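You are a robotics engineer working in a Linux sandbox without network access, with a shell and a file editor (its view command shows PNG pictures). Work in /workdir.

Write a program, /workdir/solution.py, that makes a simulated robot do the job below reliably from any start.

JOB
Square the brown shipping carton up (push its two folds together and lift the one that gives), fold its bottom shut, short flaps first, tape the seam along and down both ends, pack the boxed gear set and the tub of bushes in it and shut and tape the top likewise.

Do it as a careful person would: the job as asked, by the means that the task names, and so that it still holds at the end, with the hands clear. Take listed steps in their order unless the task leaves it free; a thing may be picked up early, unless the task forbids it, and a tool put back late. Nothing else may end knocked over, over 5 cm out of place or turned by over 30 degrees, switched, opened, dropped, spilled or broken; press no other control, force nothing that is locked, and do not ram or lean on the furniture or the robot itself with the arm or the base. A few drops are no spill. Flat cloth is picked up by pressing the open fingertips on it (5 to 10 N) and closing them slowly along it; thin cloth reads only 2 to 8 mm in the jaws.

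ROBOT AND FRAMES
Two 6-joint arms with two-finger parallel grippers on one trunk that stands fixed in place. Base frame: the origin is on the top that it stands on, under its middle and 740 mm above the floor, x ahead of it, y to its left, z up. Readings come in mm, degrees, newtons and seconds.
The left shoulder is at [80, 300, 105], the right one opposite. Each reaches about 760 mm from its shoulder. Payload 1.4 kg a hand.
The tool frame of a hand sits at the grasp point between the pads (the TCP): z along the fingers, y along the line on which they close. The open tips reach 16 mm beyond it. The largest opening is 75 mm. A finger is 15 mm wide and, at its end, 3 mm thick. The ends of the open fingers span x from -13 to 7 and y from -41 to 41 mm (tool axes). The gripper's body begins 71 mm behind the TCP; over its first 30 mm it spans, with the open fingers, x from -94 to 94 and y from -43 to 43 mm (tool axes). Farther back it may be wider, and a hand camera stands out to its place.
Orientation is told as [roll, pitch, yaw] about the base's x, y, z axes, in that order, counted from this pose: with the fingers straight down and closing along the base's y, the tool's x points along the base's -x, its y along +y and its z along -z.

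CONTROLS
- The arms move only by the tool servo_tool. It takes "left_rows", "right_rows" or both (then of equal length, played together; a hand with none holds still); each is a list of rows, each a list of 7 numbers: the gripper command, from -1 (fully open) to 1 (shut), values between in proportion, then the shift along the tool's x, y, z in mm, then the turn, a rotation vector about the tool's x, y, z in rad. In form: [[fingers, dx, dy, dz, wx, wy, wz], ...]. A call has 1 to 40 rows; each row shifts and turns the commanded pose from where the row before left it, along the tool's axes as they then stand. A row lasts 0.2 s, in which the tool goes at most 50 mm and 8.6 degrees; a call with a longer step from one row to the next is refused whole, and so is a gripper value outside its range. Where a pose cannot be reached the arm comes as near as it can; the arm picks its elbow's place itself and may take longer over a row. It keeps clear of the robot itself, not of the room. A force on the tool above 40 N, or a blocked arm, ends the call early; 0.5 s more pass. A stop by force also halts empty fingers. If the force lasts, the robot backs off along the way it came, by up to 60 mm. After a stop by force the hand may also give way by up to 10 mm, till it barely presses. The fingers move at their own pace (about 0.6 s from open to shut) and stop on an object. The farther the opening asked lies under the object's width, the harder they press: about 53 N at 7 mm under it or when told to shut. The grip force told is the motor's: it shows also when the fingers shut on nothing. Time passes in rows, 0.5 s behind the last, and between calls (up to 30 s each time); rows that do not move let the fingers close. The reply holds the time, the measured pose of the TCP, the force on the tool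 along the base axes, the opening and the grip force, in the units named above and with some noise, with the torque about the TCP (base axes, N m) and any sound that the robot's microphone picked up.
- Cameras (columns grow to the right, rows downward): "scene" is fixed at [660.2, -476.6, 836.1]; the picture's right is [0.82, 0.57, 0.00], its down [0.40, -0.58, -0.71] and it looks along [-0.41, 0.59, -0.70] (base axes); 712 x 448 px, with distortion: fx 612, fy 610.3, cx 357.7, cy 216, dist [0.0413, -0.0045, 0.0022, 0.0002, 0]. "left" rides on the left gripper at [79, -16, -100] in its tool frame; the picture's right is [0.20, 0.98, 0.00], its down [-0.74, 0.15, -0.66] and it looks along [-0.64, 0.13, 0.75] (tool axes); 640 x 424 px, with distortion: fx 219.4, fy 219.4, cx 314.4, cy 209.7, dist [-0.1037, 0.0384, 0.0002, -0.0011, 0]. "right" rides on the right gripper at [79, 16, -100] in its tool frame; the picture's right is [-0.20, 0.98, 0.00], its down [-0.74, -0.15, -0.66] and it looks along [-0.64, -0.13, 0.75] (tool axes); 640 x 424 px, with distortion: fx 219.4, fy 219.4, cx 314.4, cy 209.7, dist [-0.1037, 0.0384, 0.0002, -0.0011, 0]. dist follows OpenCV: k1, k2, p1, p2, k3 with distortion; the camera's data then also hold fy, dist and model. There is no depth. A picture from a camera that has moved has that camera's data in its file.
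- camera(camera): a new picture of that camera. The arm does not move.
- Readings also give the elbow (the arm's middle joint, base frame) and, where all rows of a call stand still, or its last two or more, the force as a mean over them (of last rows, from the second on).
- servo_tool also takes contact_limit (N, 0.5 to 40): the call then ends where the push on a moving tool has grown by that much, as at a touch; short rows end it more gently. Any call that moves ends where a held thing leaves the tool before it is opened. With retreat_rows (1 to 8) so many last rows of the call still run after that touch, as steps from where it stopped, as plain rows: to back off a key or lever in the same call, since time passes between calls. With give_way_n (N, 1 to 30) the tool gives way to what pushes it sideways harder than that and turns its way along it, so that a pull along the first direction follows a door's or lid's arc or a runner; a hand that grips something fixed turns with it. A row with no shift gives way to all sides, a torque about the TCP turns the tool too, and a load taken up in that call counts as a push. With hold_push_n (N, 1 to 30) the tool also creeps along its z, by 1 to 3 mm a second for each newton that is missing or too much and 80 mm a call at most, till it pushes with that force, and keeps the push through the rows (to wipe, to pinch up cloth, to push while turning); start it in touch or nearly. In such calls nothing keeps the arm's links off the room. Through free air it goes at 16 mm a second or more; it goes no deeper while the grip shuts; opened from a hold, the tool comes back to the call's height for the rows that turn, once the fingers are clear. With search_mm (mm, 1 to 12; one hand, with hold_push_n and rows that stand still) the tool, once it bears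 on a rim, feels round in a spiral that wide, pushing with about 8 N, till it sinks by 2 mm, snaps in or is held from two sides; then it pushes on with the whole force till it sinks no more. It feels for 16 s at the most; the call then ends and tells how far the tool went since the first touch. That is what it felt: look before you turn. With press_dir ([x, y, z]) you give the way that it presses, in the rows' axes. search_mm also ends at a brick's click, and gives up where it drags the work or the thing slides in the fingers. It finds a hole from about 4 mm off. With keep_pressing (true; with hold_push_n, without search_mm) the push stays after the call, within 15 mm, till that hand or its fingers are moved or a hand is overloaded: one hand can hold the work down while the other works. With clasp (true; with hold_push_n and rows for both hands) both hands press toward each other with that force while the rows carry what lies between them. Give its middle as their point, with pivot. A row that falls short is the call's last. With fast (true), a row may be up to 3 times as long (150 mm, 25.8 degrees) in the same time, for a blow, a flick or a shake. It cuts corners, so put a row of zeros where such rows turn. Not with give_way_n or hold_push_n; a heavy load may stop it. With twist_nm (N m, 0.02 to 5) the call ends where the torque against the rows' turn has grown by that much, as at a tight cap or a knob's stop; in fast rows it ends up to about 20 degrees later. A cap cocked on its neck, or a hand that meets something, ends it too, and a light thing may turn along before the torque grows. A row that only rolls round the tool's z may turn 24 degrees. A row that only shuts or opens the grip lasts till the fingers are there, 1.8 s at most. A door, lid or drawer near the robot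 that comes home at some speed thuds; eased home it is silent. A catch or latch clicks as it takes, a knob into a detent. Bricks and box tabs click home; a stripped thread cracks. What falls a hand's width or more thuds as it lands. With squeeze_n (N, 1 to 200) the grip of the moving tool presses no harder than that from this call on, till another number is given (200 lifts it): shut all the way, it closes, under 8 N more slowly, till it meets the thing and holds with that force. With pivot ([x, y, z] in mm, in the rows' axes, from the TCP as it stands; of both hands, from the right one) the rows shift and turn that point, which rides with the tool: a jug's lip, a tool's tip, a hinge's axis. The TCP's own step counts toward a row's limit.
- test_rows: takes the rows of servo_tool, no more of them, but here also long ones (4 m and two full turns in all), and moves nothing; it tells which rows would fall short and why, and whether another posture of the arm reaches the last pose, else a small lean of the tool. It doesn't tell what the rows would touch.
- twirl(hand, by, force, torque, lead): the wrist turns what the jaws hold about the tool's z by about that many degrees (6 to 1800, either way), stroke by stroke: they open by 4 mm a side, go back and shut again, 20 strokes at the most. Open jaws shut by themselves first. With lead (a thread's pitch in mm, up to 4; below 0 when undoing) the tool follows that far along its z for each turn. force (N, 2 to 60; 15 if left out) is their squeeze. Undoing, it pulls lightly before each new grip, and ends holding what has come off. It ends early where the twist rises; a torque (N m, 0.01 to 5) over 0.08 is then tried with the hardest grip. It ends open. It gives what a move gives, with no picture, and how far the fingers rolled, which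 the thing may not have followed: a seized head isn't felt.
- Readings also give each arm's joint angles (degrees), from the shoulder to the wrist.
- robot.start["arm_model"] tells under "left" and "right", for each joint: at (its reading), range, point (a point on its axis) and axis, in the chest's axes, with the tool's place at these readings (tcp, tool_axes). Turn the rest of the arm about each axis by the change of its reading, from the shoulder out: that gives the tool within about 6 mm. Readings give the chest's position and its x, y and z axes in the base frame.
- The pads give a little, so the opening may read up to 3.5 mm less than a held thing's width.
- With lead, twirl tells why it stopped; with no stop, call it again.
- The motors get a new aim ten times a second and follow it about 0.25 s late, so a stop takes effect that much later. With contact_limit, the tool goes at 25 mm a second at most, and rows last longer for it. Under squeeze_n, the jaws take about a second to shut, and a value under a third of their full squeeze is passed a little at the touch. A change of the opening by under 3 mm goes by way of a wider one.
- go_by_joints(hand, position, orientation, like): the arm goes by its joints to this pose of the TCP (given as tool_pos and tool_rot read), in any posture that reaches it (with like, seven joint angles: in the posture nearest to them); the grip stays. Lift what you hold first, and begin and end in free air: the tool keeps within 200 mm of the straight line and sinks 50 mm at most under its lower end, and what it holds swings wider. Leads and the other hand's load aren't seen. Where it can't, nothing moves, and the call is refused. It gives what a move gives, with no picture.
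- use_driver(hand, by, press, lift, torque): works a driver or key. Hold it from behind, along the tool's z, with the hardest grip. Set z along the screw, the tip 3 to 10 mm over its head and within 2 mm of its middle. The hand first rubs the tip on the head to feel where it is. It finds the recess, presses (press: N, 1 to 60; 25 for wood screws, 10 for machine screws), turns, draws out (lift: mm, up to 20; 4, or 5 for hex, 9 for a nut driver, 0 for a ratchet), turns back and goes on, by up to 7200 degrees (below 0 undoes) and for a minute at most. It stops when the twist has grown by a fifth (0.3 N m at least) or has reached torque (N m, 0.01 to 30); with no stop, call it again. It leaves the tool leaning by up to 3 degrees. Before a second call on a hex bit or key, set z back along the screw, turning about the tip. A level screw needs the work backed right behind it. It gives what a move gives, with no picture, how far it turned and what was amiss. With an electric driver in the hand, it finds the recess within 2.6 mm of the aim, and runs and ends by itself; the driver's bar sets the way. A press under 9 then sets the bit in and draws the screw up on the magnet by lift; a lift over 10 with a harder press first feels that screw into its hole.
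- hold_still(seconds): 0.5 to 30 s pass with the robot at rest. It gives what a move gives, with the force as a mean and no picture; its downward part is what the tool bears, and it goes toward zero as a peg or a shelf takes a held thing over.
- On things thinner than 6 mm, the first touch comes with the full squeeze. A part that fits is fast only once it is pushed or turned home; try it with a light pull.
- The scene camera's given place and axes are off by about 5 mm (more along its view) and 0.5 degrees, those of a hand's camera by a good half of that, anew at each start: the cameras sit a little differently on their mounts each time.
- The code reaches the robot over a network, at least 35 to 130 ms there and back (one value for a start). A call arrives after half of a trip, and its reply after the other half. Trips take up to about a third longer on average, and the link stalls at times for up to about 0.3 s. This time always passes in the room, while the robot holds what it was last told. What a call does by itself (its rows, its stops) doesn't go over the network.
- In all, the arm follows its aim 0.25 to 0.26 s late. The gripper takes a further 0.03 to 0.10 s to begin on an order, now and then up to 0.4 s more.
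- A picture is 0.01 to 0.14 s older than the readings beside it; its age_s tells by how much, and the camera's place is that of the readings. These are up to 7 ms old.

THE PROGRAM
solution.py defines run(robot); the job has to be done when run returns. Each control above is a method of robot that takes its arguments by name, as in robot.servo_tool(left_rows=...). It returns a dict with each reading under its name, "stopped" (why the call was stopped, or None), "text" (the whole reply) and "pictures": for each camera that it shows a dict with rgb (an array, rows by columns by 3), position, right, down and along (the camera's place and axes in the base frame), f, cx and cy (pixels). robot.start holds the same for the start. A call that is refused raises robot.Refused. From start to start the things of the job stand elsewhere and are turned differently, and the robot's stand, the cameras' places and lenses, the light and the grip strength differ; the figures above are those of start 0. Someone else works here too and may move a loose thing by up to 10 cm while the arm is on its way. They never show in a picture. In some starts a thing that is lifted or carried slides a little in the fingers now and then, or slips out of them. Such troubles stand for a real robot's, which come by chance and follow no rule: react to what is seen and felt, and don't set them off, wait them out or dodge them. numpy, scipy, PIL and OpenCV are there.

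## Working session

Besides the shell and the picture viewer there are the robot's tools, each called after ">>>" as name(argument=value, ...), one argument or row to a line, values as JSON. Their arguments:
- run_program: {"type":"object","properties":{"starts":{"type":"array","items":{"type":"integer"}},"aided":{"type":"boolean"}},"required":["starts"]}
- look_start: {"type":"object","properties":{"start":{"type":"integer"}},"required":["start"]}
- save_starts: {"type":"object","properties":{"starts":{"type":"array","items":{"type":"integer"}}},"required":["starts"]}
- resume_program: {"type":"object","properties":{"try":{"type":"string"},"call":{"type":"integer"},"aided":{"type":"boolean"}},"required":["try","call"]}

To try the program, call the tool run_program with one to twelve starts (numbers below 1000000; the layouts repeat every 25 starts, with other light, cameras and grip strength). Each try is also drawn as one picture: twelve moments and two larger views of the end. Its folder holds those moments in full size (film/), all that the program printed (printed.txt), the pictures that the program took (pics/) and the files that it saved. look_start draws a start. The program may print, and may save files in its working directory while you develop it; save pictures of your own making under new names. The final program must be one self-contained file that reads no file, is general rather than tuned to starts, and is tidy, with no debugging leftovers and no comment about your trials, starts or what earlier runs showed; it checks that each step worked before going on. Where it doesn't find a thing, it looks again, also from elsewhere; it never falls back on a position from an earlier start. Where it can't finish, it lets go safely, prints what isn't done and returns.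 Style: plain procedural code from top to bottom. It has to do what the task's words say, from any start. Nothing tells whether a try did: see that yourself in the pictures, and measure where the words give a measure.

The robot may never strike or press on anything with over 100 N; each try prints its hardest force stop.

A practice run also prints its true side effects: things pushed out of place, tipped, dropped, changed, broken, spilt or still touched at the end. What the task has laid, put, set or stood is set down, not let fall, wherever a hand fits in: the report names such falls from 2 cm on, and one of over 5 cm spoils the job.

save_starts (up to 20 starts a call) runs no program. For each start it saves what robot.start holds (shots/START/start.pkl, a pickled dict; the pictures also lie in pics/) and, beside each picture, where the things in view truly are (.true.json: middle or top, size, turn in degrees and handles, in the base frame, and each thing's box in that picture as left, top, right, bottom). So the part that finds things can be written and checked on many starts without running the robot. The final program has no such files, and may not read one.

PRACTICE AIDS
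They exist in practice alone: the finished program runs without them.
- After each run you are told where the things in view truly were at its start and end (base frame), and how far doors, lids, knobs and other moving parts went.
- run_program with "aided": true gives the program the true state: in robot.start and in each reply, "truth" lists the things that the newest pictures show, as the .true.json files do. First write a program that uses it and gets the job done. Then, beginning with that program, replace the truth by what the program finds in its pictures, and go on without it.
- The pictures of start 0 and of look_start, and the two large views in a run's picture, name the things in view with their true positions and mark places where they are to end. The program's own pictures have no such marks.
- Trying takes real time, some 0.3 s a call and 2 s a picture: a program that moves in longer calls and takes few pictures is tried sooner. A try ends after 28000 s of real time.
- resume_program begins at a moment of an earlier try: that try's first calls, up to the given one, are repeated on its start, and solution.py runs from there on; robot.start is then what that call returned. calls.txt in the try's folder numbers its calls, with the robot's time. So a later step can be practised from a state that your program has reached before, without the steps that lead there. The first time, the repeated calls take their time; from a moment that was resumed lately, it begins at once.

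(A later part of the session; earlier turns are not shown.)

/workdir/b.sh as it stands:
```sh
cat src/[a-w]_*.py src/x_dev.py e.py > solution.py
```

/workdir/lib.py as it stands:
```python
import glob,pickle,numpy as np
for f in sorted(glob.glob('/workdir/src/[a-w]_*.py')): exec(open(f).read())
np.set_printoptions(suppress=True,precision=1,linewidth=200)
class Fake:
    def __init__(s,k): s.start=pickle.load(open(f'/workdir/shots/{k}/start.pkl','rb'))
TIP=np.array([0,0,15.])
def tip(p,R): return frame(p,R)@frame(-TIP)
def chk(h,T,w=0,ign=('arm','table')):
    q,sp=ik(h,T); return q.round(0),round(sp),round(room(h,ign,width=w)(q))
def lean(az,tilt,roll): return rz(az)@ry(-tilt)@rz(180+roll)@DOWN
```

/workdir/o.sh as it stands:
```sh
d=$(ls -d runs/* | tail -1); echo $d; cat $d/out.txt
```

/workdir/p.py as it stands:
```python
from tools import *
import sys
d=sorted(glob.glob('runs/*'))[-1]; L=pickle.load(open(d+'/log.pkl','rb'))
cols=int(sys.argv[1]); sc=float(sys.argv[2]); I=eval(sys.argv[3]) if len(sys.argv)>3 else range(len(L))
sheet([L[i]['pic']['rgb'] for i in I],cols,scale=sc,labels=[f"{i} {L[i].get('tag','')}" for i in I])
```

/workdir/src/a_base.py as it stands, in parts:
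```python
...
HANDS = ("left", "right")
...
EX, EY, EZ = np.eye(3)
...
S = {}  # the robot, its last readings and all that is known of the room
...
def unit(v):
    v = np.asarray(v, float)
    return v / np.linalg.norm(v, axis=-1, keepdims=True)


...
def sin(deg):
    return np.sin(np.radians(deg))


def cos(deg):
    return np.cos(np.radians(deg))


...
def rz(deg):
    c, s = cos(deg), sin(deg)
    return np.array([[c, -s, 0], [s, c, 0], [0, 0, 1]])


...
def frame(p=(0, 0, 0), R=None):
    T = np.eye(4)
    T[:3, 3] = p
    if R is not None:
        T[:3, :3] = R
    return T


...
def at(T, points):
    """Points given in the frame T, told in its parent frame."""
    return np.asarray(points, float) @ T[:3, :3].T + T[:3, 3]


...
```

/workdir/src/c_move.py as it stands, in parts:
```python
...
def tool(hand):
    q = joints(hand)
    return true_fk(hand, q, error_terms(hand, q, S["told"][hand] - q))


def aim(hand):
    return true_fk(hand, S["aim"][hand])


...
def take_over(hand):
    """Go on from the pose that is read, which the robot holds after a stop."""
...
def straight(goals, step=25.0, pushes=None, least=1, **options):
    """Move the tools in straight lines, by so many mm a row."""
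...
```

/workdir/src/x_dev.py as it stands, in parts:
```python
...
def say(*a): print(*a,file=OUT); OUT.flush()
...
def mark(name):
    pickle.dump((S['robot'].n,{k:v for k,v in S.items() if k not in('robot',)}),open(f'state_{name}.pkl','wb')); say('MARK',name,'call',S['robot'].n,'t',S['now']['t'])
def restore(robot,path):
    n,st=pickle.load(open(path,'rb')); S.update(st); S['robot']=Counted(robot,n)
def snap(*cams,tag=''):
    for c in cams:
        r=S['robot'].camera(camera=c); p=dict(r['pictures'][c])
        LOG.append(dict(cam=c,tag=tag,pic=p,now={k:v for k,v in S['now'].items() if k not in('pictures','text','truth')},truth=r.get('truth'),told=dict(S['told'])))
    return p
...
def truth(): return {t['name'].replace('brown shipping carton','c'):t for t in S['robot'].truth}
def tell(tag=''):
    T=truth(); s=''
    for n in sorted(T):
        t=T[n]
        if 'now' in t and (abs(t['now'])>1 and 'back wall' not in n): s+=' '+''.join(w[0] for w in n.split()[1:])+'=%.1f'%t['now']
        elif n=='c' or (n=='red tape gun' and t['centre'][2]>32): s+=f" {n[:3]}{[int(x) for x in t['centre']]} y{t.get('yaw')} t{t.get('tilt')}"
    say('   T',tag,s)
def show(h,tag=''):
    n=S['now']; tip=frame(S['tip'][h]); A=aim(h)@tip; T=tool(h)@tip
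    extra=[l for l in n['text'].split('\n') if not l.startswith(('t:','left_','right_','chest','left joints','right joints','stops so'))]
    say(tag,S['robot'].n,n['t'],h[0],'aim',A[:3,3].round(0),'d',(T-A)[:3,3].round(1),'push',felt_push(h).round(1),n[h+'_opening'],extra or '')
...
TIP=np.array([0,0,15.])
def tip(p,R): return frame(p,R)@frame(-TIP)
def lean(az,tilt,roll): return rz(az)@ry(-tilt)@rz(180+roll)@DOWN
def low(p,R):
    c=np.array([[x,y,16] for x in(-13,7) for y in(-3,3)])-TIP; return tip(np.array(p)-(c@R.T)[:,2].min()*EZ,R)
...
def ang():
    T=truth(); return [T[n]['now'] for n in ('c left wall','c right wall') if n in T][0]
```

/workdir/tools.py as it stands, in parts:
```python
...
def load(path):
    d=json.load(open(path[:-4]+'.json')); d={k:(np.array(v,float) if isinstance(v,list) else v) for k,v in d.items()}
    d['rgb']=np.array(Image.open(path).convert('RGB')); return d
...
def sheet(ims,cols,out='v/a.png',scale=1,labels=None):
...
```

```bash
cd /workdir && sh o.sh 
```

```text
runs/018_start9
17 49 69.0 l aim [230. 247.  22.] d [-2.6 -6.1  3.7] push [ -1.6 -15.3  -0.1] 0.0 
 49 69.0 r aim [ 185. -111.   -2.] d [ 4.6  0.  -0.2] push [ 1.9 13.1 -1.6] 0.0 
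   T   c[196, -10, 8] y83.0 t3 lw=2.0 rw=2.0
(20, 40) 50 70.2 l aim [231. 247.  22.] d [-0.7 -5.9  2.2] push [ -1.9 -15.1   0.3] 0.0 
   T   c[197, -10, 8] y83.0 t3 lw=2.0 rw=2.0
(16, 40) 51 71.4 l aim [231. 247.  22.] d [-1.1 -5.6  2.5] push [ -1.9 -15.4  -0.5] 0.0 
   T   c[196, -10, 8] y83.0 t3 lw=2.0 rw=2.0
(12, 40) 52 72.6 l aim [230. 247.  22.] d [-1.2 -5.9  1.4] push [ -1.7 -15.2   0.2] 0.0 
   T   c[196, -10, 7] y83.0 t3 lw=2.0 rw=2.0
(8, 40) 53 73.8 l aim [230. 247.  22.] d [-1.1 -5.3  1.9] push [ -1.8 -15.3  -0.8] 0.0 
   T   c[196, -10, 7] y83.0 t3 lw=2.0 rw=2.0
(4, 40) 54 75.1 l aim [230. 247.  22.] d [-1.4 -5.1  1. ] push [ -1.7 -15.2  -0.5] 0.0 
   T   c[196, -10, 7] y83.0 t3 lw=2.0 rw=2.0
(0, 40) 55 76.3 l aim [230. 247.  22.] d [-1.6 -4.6  0.4] push [ -1.6 -15.3  -0.3] 0.0 
   T   c[196, -10, 7] y83.0 t3 lw=2.0 rw=2.0
(0, 30) 56 78.3 l aim [230. 247.  22.] d [-1.4 -4.3  0.6] push [ -1.7 -15.3  -0.5] 0.0 
   T   c[194, -10, 7] y83.0 t3 lw=2.0 rw=2.0
(0, 22) 57 80.0 l aim [230. 247.  22.] d [-1.5 -4.6  0.6] push [ -1.7 -15.3  -0.5] 0.0 
   T   c[194, -10, 7] y83.0 t3 lw=2.0 rw=2.0
(0, 18) 58 81.3 l aim [230. 247.  22.] d [-1.  -4.4  0.5] push [ -1.8 -15.3  -0.4] 0.0 
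   T   c[194, -10, 7] y83.0 t3 lw=2.1 rw=2.1
(0, 14) 59 82.5 l aim [230. 247.  22.] d [-1.6 -4.2  0.2] push [ -1.7 -15.3  -0.1] 0.0 
   T   c[194, -10, 7] y83.0 t3 lw=2.1 rw=2.1
(0, 10) 60 83.7 l aim [230. 247.  22.] d [-1.6 -4.2  0.2] push [ -1.7 -15.3  -0.1] 0.0 
   T   c[194, -10, 7] y83.0 t3 lw=2.1 rw=2.1
(0, 6) 61 84.9 l aim [230. 247.  22.] d [-1.6 -4.2  0.2] push [ -1.7 -15.3  -0.1] 0.0 
   T   c[194, -10, 7] y83.0 t3 lw=2.1 rw=2.1
n.py", line 619, in run
    try: trial(robot)
  File "solution.py", line 648, in trial
    straight({'left':tip(P['left'],lean(-105,a,-90)),'right':tip(P['right'],lean(85,b,90))},3); show('left',(a,b)); tell()
  File "solution.py", line 405, in straight
    return through({h: [between(start[h], T, (i + 1) / n) for i in range(n)] for h, T in goals.items()},
                   pushes, **options)
  File "solution.py", line 397, in through
    return follow({h: [q for q, _ in path] for h, path in solved.items()}, pushes, **options)
  File "solution.py", line 389, in follow
    return send(told, **options)
  File "solution.py", line 630, in send
    if not ok and not S.get('lenient'): raise Trouble('stopped '+S['now']['text'].split('\n')[-1])
<run_path>.Trouble: stopped stopped in row 6 (right hand): the arm was blocked (hand on something outside); the commanded pose is now the measured one


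real 19
```

```bash
cd /workdir && tail -1 runs/017_start9/calls.txt; cat > e.py <<'E'
def trial(robot):
    restore(robot,'/workdir/runs/010_start9/state_flat.pkl'); S['robot'].n=85; S['now']=robot.start; S['lenient']=1
    for h in HANDS: take_over(h)
    S['now']=S['robot'].hold_still(seconds=0.5); show('left'); show('right'); tell()
    for k in range(7):
        straight({'left':frame([5,22,3])@aim('left')},6); show('left'); tell()
    straight({'right':frame([20,-40,10])@aim('right')},6); tell()
    snap('scene')
    for k in range(3): S['now']=S['robot'].hold_still(seconds=8); tell()
    snap('scene','left','right'); S['lenient']=0
    mark('sq')
E
sh b.sh
```

```text
85 123.5 s servo_tool
```

>>> resume_program(
  try="017_start9",
  call=85,
  aided=true,
)

```text
start 9: the program ran to its end; ended at 163 s after 16 calls; force stops 2, the hardest at 48 N; side effects: none; picture: runs/019_start9/film.png
truly, at the start (base frame, mm): brown shipping carton middle [215.0, 140.0, 2.0], turned 90.0 degrees; boxed gear set middle [346.0, -104.0, 18.0], turned 88.0 degrees; brown shipping carton inside top [257.0, 140.0, 79.0], turned 90.0 degrees; tub of bushes middle [132.0, -51.0, 19.0], turned 80.0 degrees; brown shipping carton back bottom flap middle [301.0, 290.0, 11.0], turned to 0.0 degrees (shut 90.0, open 0.0); blue plug middle [325.0, -444.0, 7.0], turned -90.0 degrees; brown shipping carton back wall middle [215.0, 290.0, 11.0], turned to 178.0 degrees (shut 90.0, open 0.0); brown shipping carton front bottom flap middle [301.0, 140.0, 2.0], turned to 0.0 degrees (shut 90.0, open 0.0); brown shipping carton left bottom flap middle [297.0, 110.0, 8.0], turned to 0.0 degrees (shut 90.0, open 0.0); blue plug middle [325.0, -496.0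, 7.0], turned -90.0 degrees; brown shipping carton left wall middle [215.0, 110.0, 8.0], turned to 2.0 degrees (shut 90.0, open 0.0); brown shipping carton back top flap middle [129.0, 290.0, 11.0], turned to 0.0 degrees (shut 90.0, open 0.0); blue motor lead middle [201.0, -470.0, 3.0]; brown shipping carton front top flap middle [129.0, 140.0, 2.0], turned to 0.0 degrees (shut 90.0, open 0.0); brown shipping carton left top flap middle [133.0, 110.0, 8.0], turned to 0.0 degrees (shut 90.0, open 0.0); red tape gun middle [186.0, 541.0, 29.0], turned -170.0 degrees
truly, at the end (base frame, mm): brown shipping carton middle [148.0, -6.0, 2.0], turned 97.0 degrees; boxed gear set middle [349.0, -310.0, 18.0], turned 88.0 degrees; tub of bushes middle [248.0, -336.0, 19.0], turned 80.0 degrees; brown shipping carton right bottom flap middle [215.0, 121.0, 77.0], turned to -0.0 degrees (shut 90.0, open 0.0); brown shipping carton left wall middle [160.0, -101.0, 78.0], turned to 81.2 degrees (shut 90.0, open 0.0); brown shipping carton right wall middle [133.0, 111.0, 78.0], turned to 81.2 degrees (shut 90.0, open 0.0); brown shipping carton left bottom flap middle [241.0, -90.0, 78.0], turned to 1.3 degrees (shut 90.0, open 0.0); brown shipping carton left top flap middle [78.0, -110.0, 78.0], turned to 1.3 degrees (shut 90.0, open 0.0); brown shipping carton right top flap middle [51.0, 101.0, 77.0], turned to -0.9 degrees (shut 90.0, open 0.0); brown shipping carton back bottom flap middle [230.0, 27.0, 154.0], turned to -0.7 degrees (shut 90.0, open 0.0); brown shipping carton front bottom flap middle [233.0, 5.0, 2.0], turned to 0.0 degrees (shut 90.0, open 0.0); brown shipping carton back wall middle [145.0, 16.0, 154.0], turned to 98.8 degrees (shut 90.0, open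 0.0); brown shipping carton front top flap middle [62.0, -17.0, 2.0], turned to 0.8 degrees (shut 90.0, open 0.0); brown shipping carton back top flap middle [59.0, 6.0, 154.0], turned to -0.3 degrees (shut 90.0, open 0.0); carton leaflet middle [-164.0, 215.0, 133.0], turned 90.0 degrees; red tape gun middle [186.0, 541.0, 29.0], turned -170.0 degrees
truly, parts that move: brown shipping carton back bottom flap turns from 90 (shut) to 0 (open) degrees: 0 at the start, -0.8 to 0 on the way, -0.7 at the end; brown shipping carton back wall turns from 90 (shut) to 0 (open) degrees: 178 at the start, 45 to 178 on the way, 98.8 at the end; brown shipping carton front bottom flap turns from 90 (shut) to 0 (open) degrees: 0 at the start, -0.4 to 0.5 on the way, 0 at the end; brown shipping carton left bottom flap turns from 90 (shut) to 0 (open) degrees: 0 at the start, 0 to 12.7 on the way, 1.3 at the end; brown shipping carton left wall turns from 90 (shut) to 0 (open) degrees: 2 at the start, 2 to 135 on the way, 81.2 at the end; brown shipping carton back top flap turns from 90 (shut) to 0 (open) degrees: 0 at the start, -0.3 to 0 on the way, -0.3 at the end; brown shipping carton front top flap turns from 90 (shut) to 0 (open) degrees: 0 at the start, -0.6 to 1.8 on the way, 0.8 at the end; brown shipping carton left top flap turns from 90 (shut) to 0 (open) degrees: 0 at the start, 0 to 2.3 on the way, 1.3 at the end
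```

```bash
cd /workdir && sh o.sh && python3 p.py 2 0.8 
```

```text
runs/019_start9
 86 124.6 l aim [134.  43.  90.] d [ 0.5  0.5 -0. ] push [-0.4 -0.6 -0.6] 0.0 
 86 124.6 r aim [ 168. -132.   -1.] d [-0.4 -0.2  0. ] push [-0.1  0.2 -0.4] 0.0 
   T   c[143, -1, 15] y98.0 t7 lbf=3.4 ltf=2.2 lw=135.0 rtf=-2.0 rw=135.0
 87 126.0 l aim [139.  65.  93.] d [-3.2 -3.7  2.5] push [1.4 2.9 0.9] 0.0 
   T   c[145, -5, 4] y98.0 t1 lbf=2.3 ltf=1.3 lw=117.3 rw=117.3
 88 127.4 l aim [144.  87.  96.] d [-2.3 -2.6  0.2] push [1.4 3.3 2. ] 0.0 
   T   c[146, -6, 2] y98.0 t0 lbf=1.3 ltf=1.3 lw=103.1 rw=103.1
 89 128.7 l aim [149. 109.  99.] d [-0.3 -2.3 -1.8] push [1.3 3.4 2.7] 0.0 
   T   c[147, -6, 2] y97.0 t0 lbf=1.3 ltf=1.3 lw=89.8 rw=89.8
 90 130.1 l aim [154. 131. 102.] d [-0.4 -2.7 -0.5] push [0.9 3.  2.1] 0.0 
   T   c[148, -6, 2] y97.0 t0 lbf=1.3 ltf=1.3 lw=81.3 rw=81.3
 91 131.5 l aim [159. 153. 105.] d [-0.  -3.6 -1. ] push [1.3 4.3 3.3] 0.0 
   T   c[148, -6, 2] y97.0 t0 lbf=1.3 ltf=1.3 lw=81.2 rw=81.2
 92 132.9 l aim [164. 175. 108.] d [ 0.4 -3.5 -1.1] push [1.9 4.7 4. ] 0.0 
   T   c[148, -6, 2] y97.0 t0 lbf=1.3 ltf=1.3 lw=81.2 rw=81.2
 93 134.4 l aim [169. 197. 111.] d [ 0.4 -2.9 -2.1] push [1.2 3.2 2.8] 0.0 
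   T   c[148, -6, 2] y97.0 t0 lbf=1.3 ltf=1.3 lw=81.2 rw=81.2
   T   c[148, -6, 2] y97.0 t0 lbf=1.3 ltf=1.3 lw=81.2 rw=81.2
   T   c[148, -6, 2] y97.0 t0 lbf=1.3 ltf=1.3 lw=81.2 rw=81.2
   T   c[148, -6, 2] y97.0 t0 lbf=1.3 ltf=1.3 lw=81.2 rw=81.2
   T   c[148, -6, 2] y97.0 t0 lbf=1.3 ltf=1.3 lw=81.2 rw=81.2
MARK sq call 101 t 162.4
real 21
```

View /workdir/v/a.png

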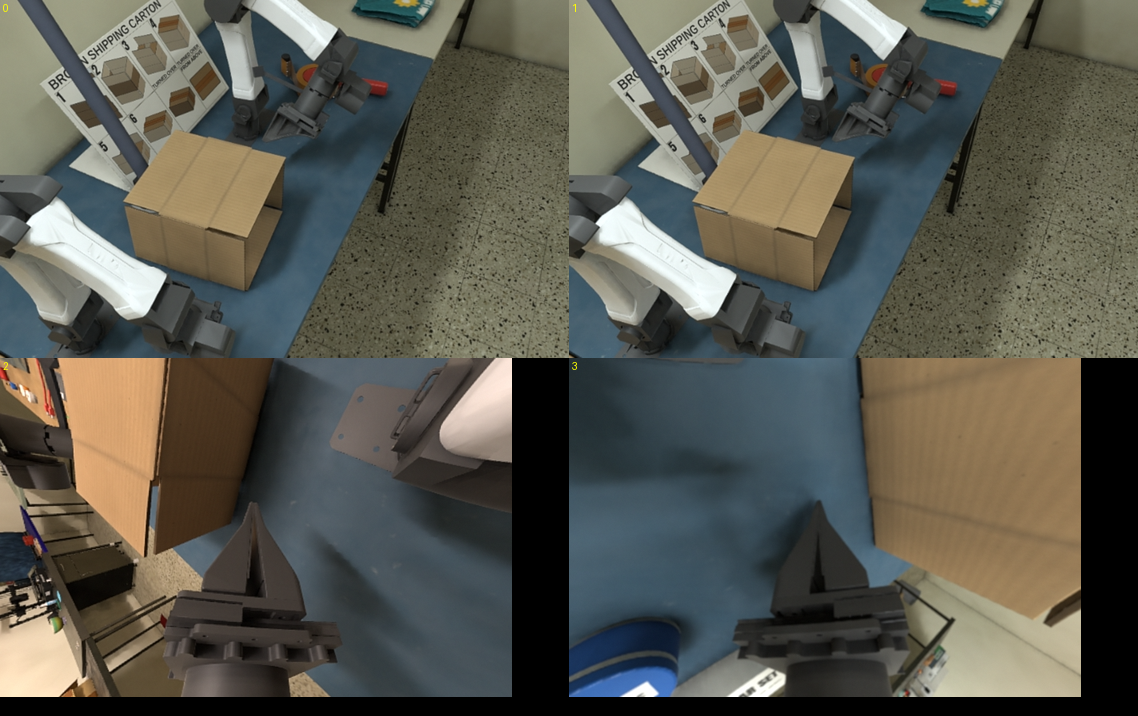

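```bash
cd /workdir && cat > e.py <<'E'
def trial(robot):
    restore(robot,'/workdir/runs/010_start9/state_flat.pkl')
    R={'left':lean(-100,15,-90),'right':lean(83,20,90)}
    t=truth()['c']; F=frame([*t['centre'][:2],0],rz(t['yaw'])); u=F[:3,0]
    straight({'left':low(at(F,[280,-8,12]),R['left']),'right':low(at(F,[-130,0,12]),R['right'])})
    straight({'left':low(at(F,[275,-8,1]),R['left']),'right':low(at(F,[-115,0,-4]),R['right'])},5)
    straight({'left':low(at(F,[243,-8,0]),R['left']),'right':aim('right')},4,{'right':[0,0,-12]})
    straight({'left':aim('left'),'right':aim('right')},4,{'left':-4*u,'right':-18*EZ},least=2); show('left'); show('right'); tell()
    A=at(tool('right'),TIP); B=at(tool('left'),TIP); say(np.linalg.norm(B-A)); d=np.linalg.norm(B-A)-3; u=unit((B-A)*[1,1,0]); A0=at(aim('right'),TIP)
    def pose(e,a,b): return {'left':tip(A+d*(u*cos(e)+EZ*sin(e)),lean(-97,a-e,-90)),'right':tip(A0,lean(83,b+e,90))}
    e=16; w=u*cos(e)+EZ*sin(e)
    straight(pose(8,15,15),8); straight(pose(e,15,15),8,{'left':-6*w}); show('left'); show('right'); tell()
    for f in (18,23,28):
        straight(pose(e,15,15),4,{'left':-f*w,'right':f*u*0.15-18*EZ},least=5)
        for a in (15,10,5,0,-5):
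            if ang()>8: break
            straight(pose(e,a,a),4); show('left',(f,a)); tell()
        if ang()>8: break
    show('left'); show('right'); snap('scene','left','right'); tell()
E
sh b.sh
```

```text
(no output)
```

>>> resume_program(
  try="010_start9",
  call=43,
  aided=true,
)

```text
start 9: the program ran to its end; ended at 82 s after 18 calls; force stops 0; side effects: order box is still touched; order box right is still touched; order box left is still touched; picture: runs/020_start9/film.png
truly, at the start (base frame, mm): brown shipping carton middle [215.0, 140.0, 2.0], turned 90.0 degrees; boxed gear set middle [346.0, -104.0, 18.0], turned 88.0 degrees; brown shipping carton inside top [257.0, 140.0, 79.0], turned 90.0 degrees; tub of bushes middle [132.0, -51.0, 19.0], turned 80.0 degrees; brown shipping carton back bottom flap middle [301.0, 290.0, 11.0], turned to 0.0 degrees (shut 90.0, open 0.0); blue plug middle [325.0, -444.0, 7.0], turned -90.0 degrees; brown shipping carton back wall middle [215.0, 290.0, 11.0], turned to 178.0 degrees (shut 90.0, open 0.0); brown shipping carton front bottom flap middle [301.0, 140.0, 2.0], turned to 0.0 degrees (shut 90.0, open 0.0); brown shipping carton left bottom flap middle [297.0, 110.0, 8.0], turned to 0.0 degrees (shut 90.0, open 0.0); blue plug middle [325.0, -496.0, 7.0], turned -90.0 degrees; brown shipping carton left wall middle [215.0, 110.0, 8.0], turned to 2.0 degrees (shut 90.0, open 0.0); brown shipping carton back top flap middle [129.0, 290.0, 11.0], turned to 0.0 degrees (shut 90.0, open 0.0); blue motor lead middle [201.0, -470.0, 3.0]; brown shipping carton front top flap middle [129.0, 140.0, 2.0], turned to 0.0 degrees (shut 90.0, open 0.0); brown shipping carton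 left top flap middle [133.0, 110.0, 8.0], turned to 0.0 degrees (shut 90.0, open 0.0); red tape gun middle [186.0, 541.0, 29.0], turned -170.0 degrees
truly, at the end (base frame, mm): brown shipping carton middle [195.0, -14.0, 2.0], turned 83.0 degrees; boxed gear set middle [349.0, -310.0, 18.0], turned 88.0 degrees; brown shipping carton inside top [237.0, -20.0, 79.0], turned 83.0 degrees; tub of bushes middle [248.0, -336.0, 19.0], turned 80.0 degrees; brown shipping carton left wall middle [189.0, -61.0, 52.0], turned to 38.0 degrees (shut 90.0, open 0.0); brown shipping carton right wall middle [217.0, 150.0, 48.0], turned to 38.0 degrees (shut 90.0, open 0.0); brown shipping carton left bottom flap middle [271.0, -72.0, 52.0], turned to -0.0 degrees (shut 90.0, open 0.0); brown shipping carton back wall middle [211.0, 103.0, 98.0], turned to 142.0 degrees (shut 90.0, open 0.0); brown shipping carton right bottom flap middle [299.0, 139.0, 48.0], turned to -0.0 degrees (shut 90.0, open 0.0); brown shipping carton left top flap middle [108.0, -50.0, 52.0], turned to -0.0 degrees (shut 90.0, open 0.0); brown shipping carton right top flap middle [135.0, 160.0, 48.0], turned to -0.0 degrees (shut 90.0, open 0.0); brown shipping carton back bottom flap middle [296.0, 92.0, 98.0], turned to 0.0 degrees (shut 90.0, open 0.0); brown shipping carton front bottom flap middle [281.0, -26.0, 2.0], turned to 0.3 degrees (shut 90.0, open 0.0); brown shipping carton front top flap middle [110.0, -3.0, 2.0], turned to 0.1 degrees (shut 90.0, open 0.0); brown shipping carton back top flap middle [125.0, 114.0, 98.0], turned to -0.0 degrees (shut 90.0, open 0.0); red tape gun middle [186.0, 541.0, 29.0], turned -170.0 degrees
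truly, parts that move: brown shipping carton back bottom flap turns from 90 (shut) to 0 (open) degrees: 0 at the start, 0 to 0 on the way, 0 at the end; brown shipping carton back wall turns from 90 (shut) to 0 (open) degrees: 178 at the start, 142 to 178 on the way, 142 at the end; brown shipping carton front bottom flap turns from 90 (shut) to 0 (open) degrees: 0 at the start, 0 to 0.4 on the way, 0.3 at the end; brown shipping carton left bottom flap turns from 90 (shut) to 0 (open) degrees: 0 at the start, 0 to 0 on the way, -0 at the end; brown shipping carton left wall turns from 90 (shut) to 0 (open) degrees: 2 at the start, 2 to 38 on the way, 38 at the end; brown shipping carton back top flap turns from 90 (shut) to 0 (open) degrees: 0 at the start, 0 to 0 on the way, -0 at the end; brown shipping carton front top flap turns from 90 (shut) to 0 (open) degrees: 0 at the start, 0 to 0.1 on the way, 0.1 at the end; brown shipping carton left top flap turns from 90 (shut) to 0 (open) degrees: 0 at the start, 0 to 0 on the way, -0 at the end
```

```bash
cd /workdir && sh o.sh 
```

```text
runs/020_start9
 47 66.2 l aim [238. 243.   2.] d [ 1.8 -0.1  1.5] push [-1.  -4.3 -1.2] 0.0 
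 47 66.2 r aim [ 185. -111.   -2.] d [-2.6 -2.5 -3.8] push [  0.6  -2.4 -10.5] 0.0 
   T   c[196, -9, 2] y83.0 t0 lw=2.0 rw=2.0
361.62685062421576
 49 70.0 l aim [237. 227.  93.] d [-0.3  3.7  0.5] push [-1.3 -6.6 -2.1] 0.0 
 49 70.0 r aim [ 185. -112.   -2.] d [-1.7 -1.3 -1.9] push [  0.   -2.1 -13.8] 0.0 
   T   c[195, -13, 28] y83.0 t14 lw=2.0 rw=2.0
(18, 15) 51 72.3 l aim [237. 227.  93.] d [-3.8  1.2  1.1] push [ -2.4 -17.1  -4.8] 0.0 
   T   c[195, -13, 29] y83.0 t14 lw=2.0 rw=2.0
(18, 10) 52 73.5 l aim [237. 227.  93.] d [-3.3  1.5 -1.1] push [ -2.2 -17.1  -3.4] 0.0 
   T   c[195, -13, 28] y83.0 t14 lw=2.0 rw=2.0
(18, 5) 53 74.7 l aim [237. 226.  93.] d [-2.9  1.3 -1.6] push [ -2.2 -17.2  -3.1] 0.0 
   T   c[195, -14, 27] y83.0 t14 lw=2.0 rw=2.0
(18, 0) 54 76.0 l aim [237. 226.  93.] d [-4.3  1.9 -1.5] push [ -2.  -17.4  -3.3] 0.0 
   T   c[195, -14, 27] y83.0 t14 lw=2.0 rw=2.0
(18, -5) 55 77.2 l aim [237. 226.  93.] d [-5.9  1.3 -1.8] push [ -1.7 -17.3  -3. ] 0.0 
   T   c[194, -15, 27] y83.0 t14 lw=2.1 rw=2.1
(23, 15) 57 80.8 l aim [237. 227.  93.] d [ 0.1 -4.2 -1.4] push [ -3.2 -20.6  -4. ] 0.0 
   T   c[196, -18, 28] y82.0 t14 lw=2.1 rw=2.1
(23, 10) 58 82.0 l aim [237. 227.  93.] d [ -4.8 -20.1  -2.1] push [ -2.4 -17.5  -3.7] 0.0 
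   T   c[195, -14, 2] y83.0 t0 lw=37.8 rw=37.8
 58 82.0 l aim [237. 227.  93.] d [ -4.8 -20.1  -2.1] push [ -2.4 -17.5  -3.7] 0.0 
 58 82.0 r aim [ 185. -112.   -2.] d [ 0.2 -6.2 -1.9] push [  1.    3.3 -13.9] 0.0 
   T   c[195, -14, 2] y83.0 t0 lw=38.0 rw=38.0
real 20
```

```bash
cd /workdir && python3 -c "
from tools import *
for r in ('005','006','007','008'):
    try:
        L=pickle.load(open(f'runs/{r}_start9/log.pkl','rb')); print(r,[(i,l['cam'][0]) for i,l in enumerate(L)])
    except Exception as e: print(r,e)
L=pickle.load(open('runs/006_start9/log.pkl','rb'))
sheet([l['pic']['rgb'] for l in L[:12]],4,scale=.68,labels=list(range(12)))
"; grep -n "def trial" -A28 runs/006_start9/solution.py | cut -c1-220
```

```text
005 [Errno 2] No such file or directory: 'runs/005_start9/log.pkl'
006 [(0, 'l'), (1, 'l'), (2, 'l'), (3, 'l'), (4, 's')]
007 [(0, 'r'), (1, 's'), (2, 'r'), (3, 'r'), (4, 's'), (5, 'r'), (6, 's'), (7, 'r'), (8, 'r'), (9, 'r'), (10, 's'), (11, 'l')]
008 [(0, 'r'), (1, 's'), (2, 'r'), (3, 's')]
495:def trial(robot):
496-    begin(Counted(robot)); cal9()
497-    for h in HANDS: anchor(h)
498-    h='left'
499-    G=frame([186,541,0],rz(-170))
500-    grip=frame([-58,-17,20],pointing([0,0,-1],[1,0,0]))
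501-    follow({h:[true_ik(h,frame([0,0,70])@G@grip)[0]]}); show(h); settle(h); show(h); snap(h)
502-    straight({h:G@grip},12); show(h); settle(h); show(h); snap(h)
503-    jaws({h:0}); show(h); tell(); snap(h)
504-    for z in (20,40,60,80,100,80,100):
505-        straight({h:frame([0,0,z])@G@grip},10); show(h); say(felt_torques(h)*1000); tell()
506-    snap(h,'scene'); mark('gun')
```

View /workdir/v/a.png

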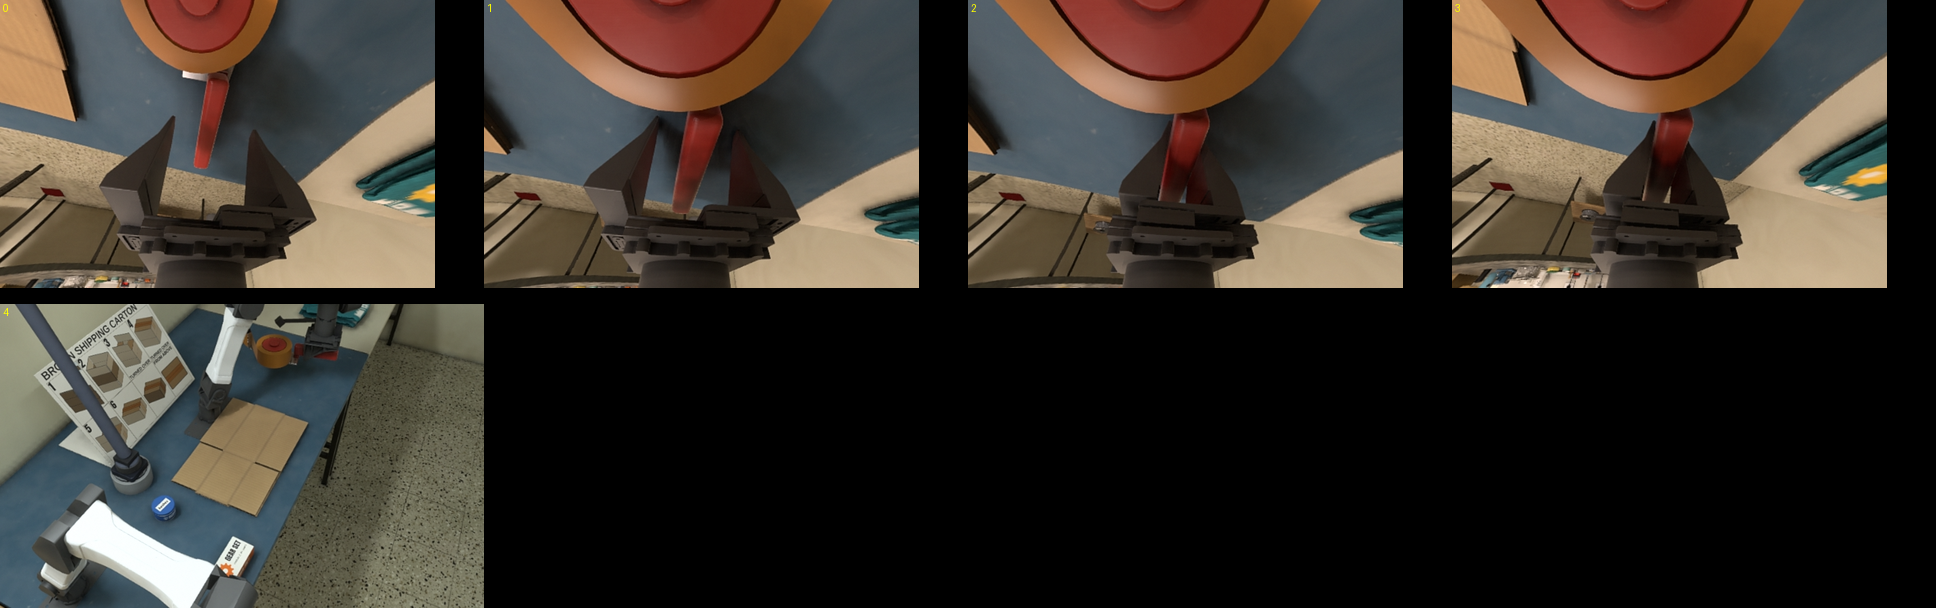

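```bash
cd /workdir && ls v runs/004_start9/pics | head -80 | tr '\n' ' '; python3 -c "
exec(open('lib.py').read())
from tools import *
L=pickle.load(open('runs/007_start9/log.pkl','rb'))
ims=[L[i]['pic']['rgb'] for i in (0,2,5,8)]
for k in (17,4):
    p=load(f'shots/{k}/pics/000_scene.png'); t=[t for t in json.load(open(f'shots/{k}/pics/000_scene.true.json')) if 'gun' in t['name']][0]
    b=t['box']; cx,cy=(b[0]+b[2])//2,(b[1]+b[3])//2; x0=min(cx-106,712-213); y0=min(cy-70,448-141)
    ims.append(cv2.resize(p['rgb'][y0:y0+141,x0:x0+213],(640,424),interpolation=cv2.INTER_CUBIC))
sheet(ims,3,scale=1)
"
```

```text
runs/004_start9/pics: 000_left.json 000_left.png 000_right.json 000_right.png 000_scene.json 000_scene.png 006_left.json 006_left.png 007_right.json 007_right.png 010_left.json 010_left.png 011_right.json 011_right.png 015_left.json 015_left.png 016_right.json 016_right.png 019_left.json 019_left.png 020_right.json 020_right.png 024_left.json 024_left.png 025_right.json 025_right.png 029_left.json 029_left.png 030_right.json 030_right.png 033_left.json 033_left.png 034_right.json 034_right.png 038_left.json 038_left.png 039_right.json 039_right.png 043_left.json 043_left.png 044_right.json 044_right.png 047_left.json 047_left.png 048_right.json 048_right.png 052_left.json 052_left.png 053_right.json 053_right.png 056_left.json 056_left.png 057_right.json 057_right.png 061_left.json 061_left.png 062_right.json 062_right.png 065_left.json 065_left.png 066_right.json 066_right.png 070_left.json 070_left.png 071_right.json 071_right.png 075_left.json 075_left.png 076_right.json 076_right.png 079_left.json 079_left.png 080_right.json 080_right.png 084_left.json 084_left.png 085_right.json 085_right.png 089_left.json Traceback (most recent call last):
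  File "<string>", line 7, in <module>
    p=load(f'shots/{k}/pics/000_scene.png'); t=[t for t in json.load(open(f'shots/{k}/pics/000_scene.true.json')) if 'gun' in t['name']][0]
                                                                                                                              ~^^^^^^^^
TypeError: string indices must be integers, not 'str'
```

View /workdir/v/a.png

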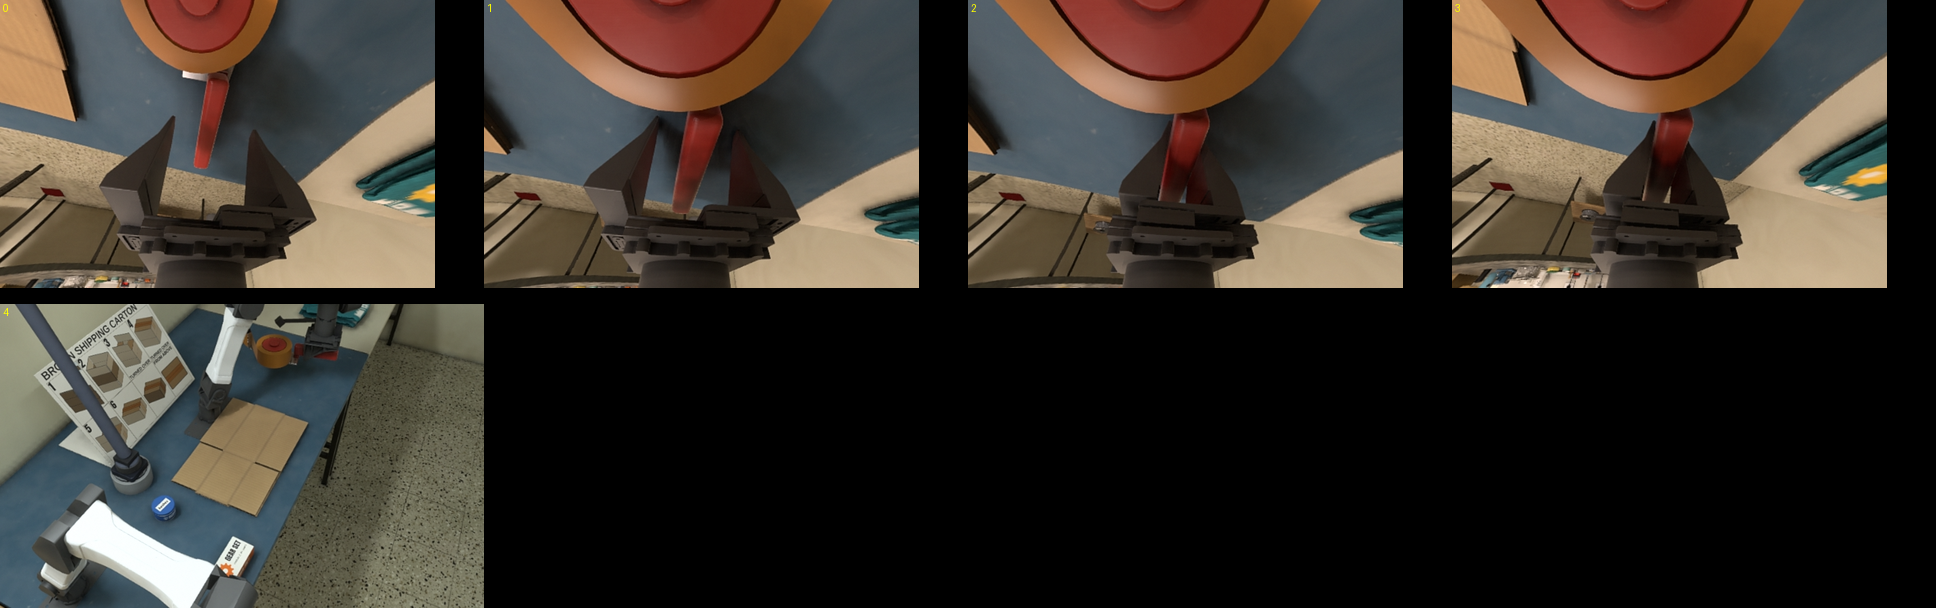

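```bash
cd /workdir && rm v/a.png; sed -i '1a import os\nif os.path.exists("v/a.png"): os.remove("v/a.png")' p.py; python3 -c "
from tools import *
L=pickle.load(open('runs/007_start9/log.pkl','rb'))
ims=[L[i]['pic']['rgb'] for i in (0,2,8)]
p=load(f'shots/17/pics/000_scene.png')
ims.append(cv2.resize(p['rgb'][307:448,499:712],(640,424),interpolation=cv2.INTER_CUBIC))
sheet(ims,2,scale=1.1)
"
```

```text
(no output)
```

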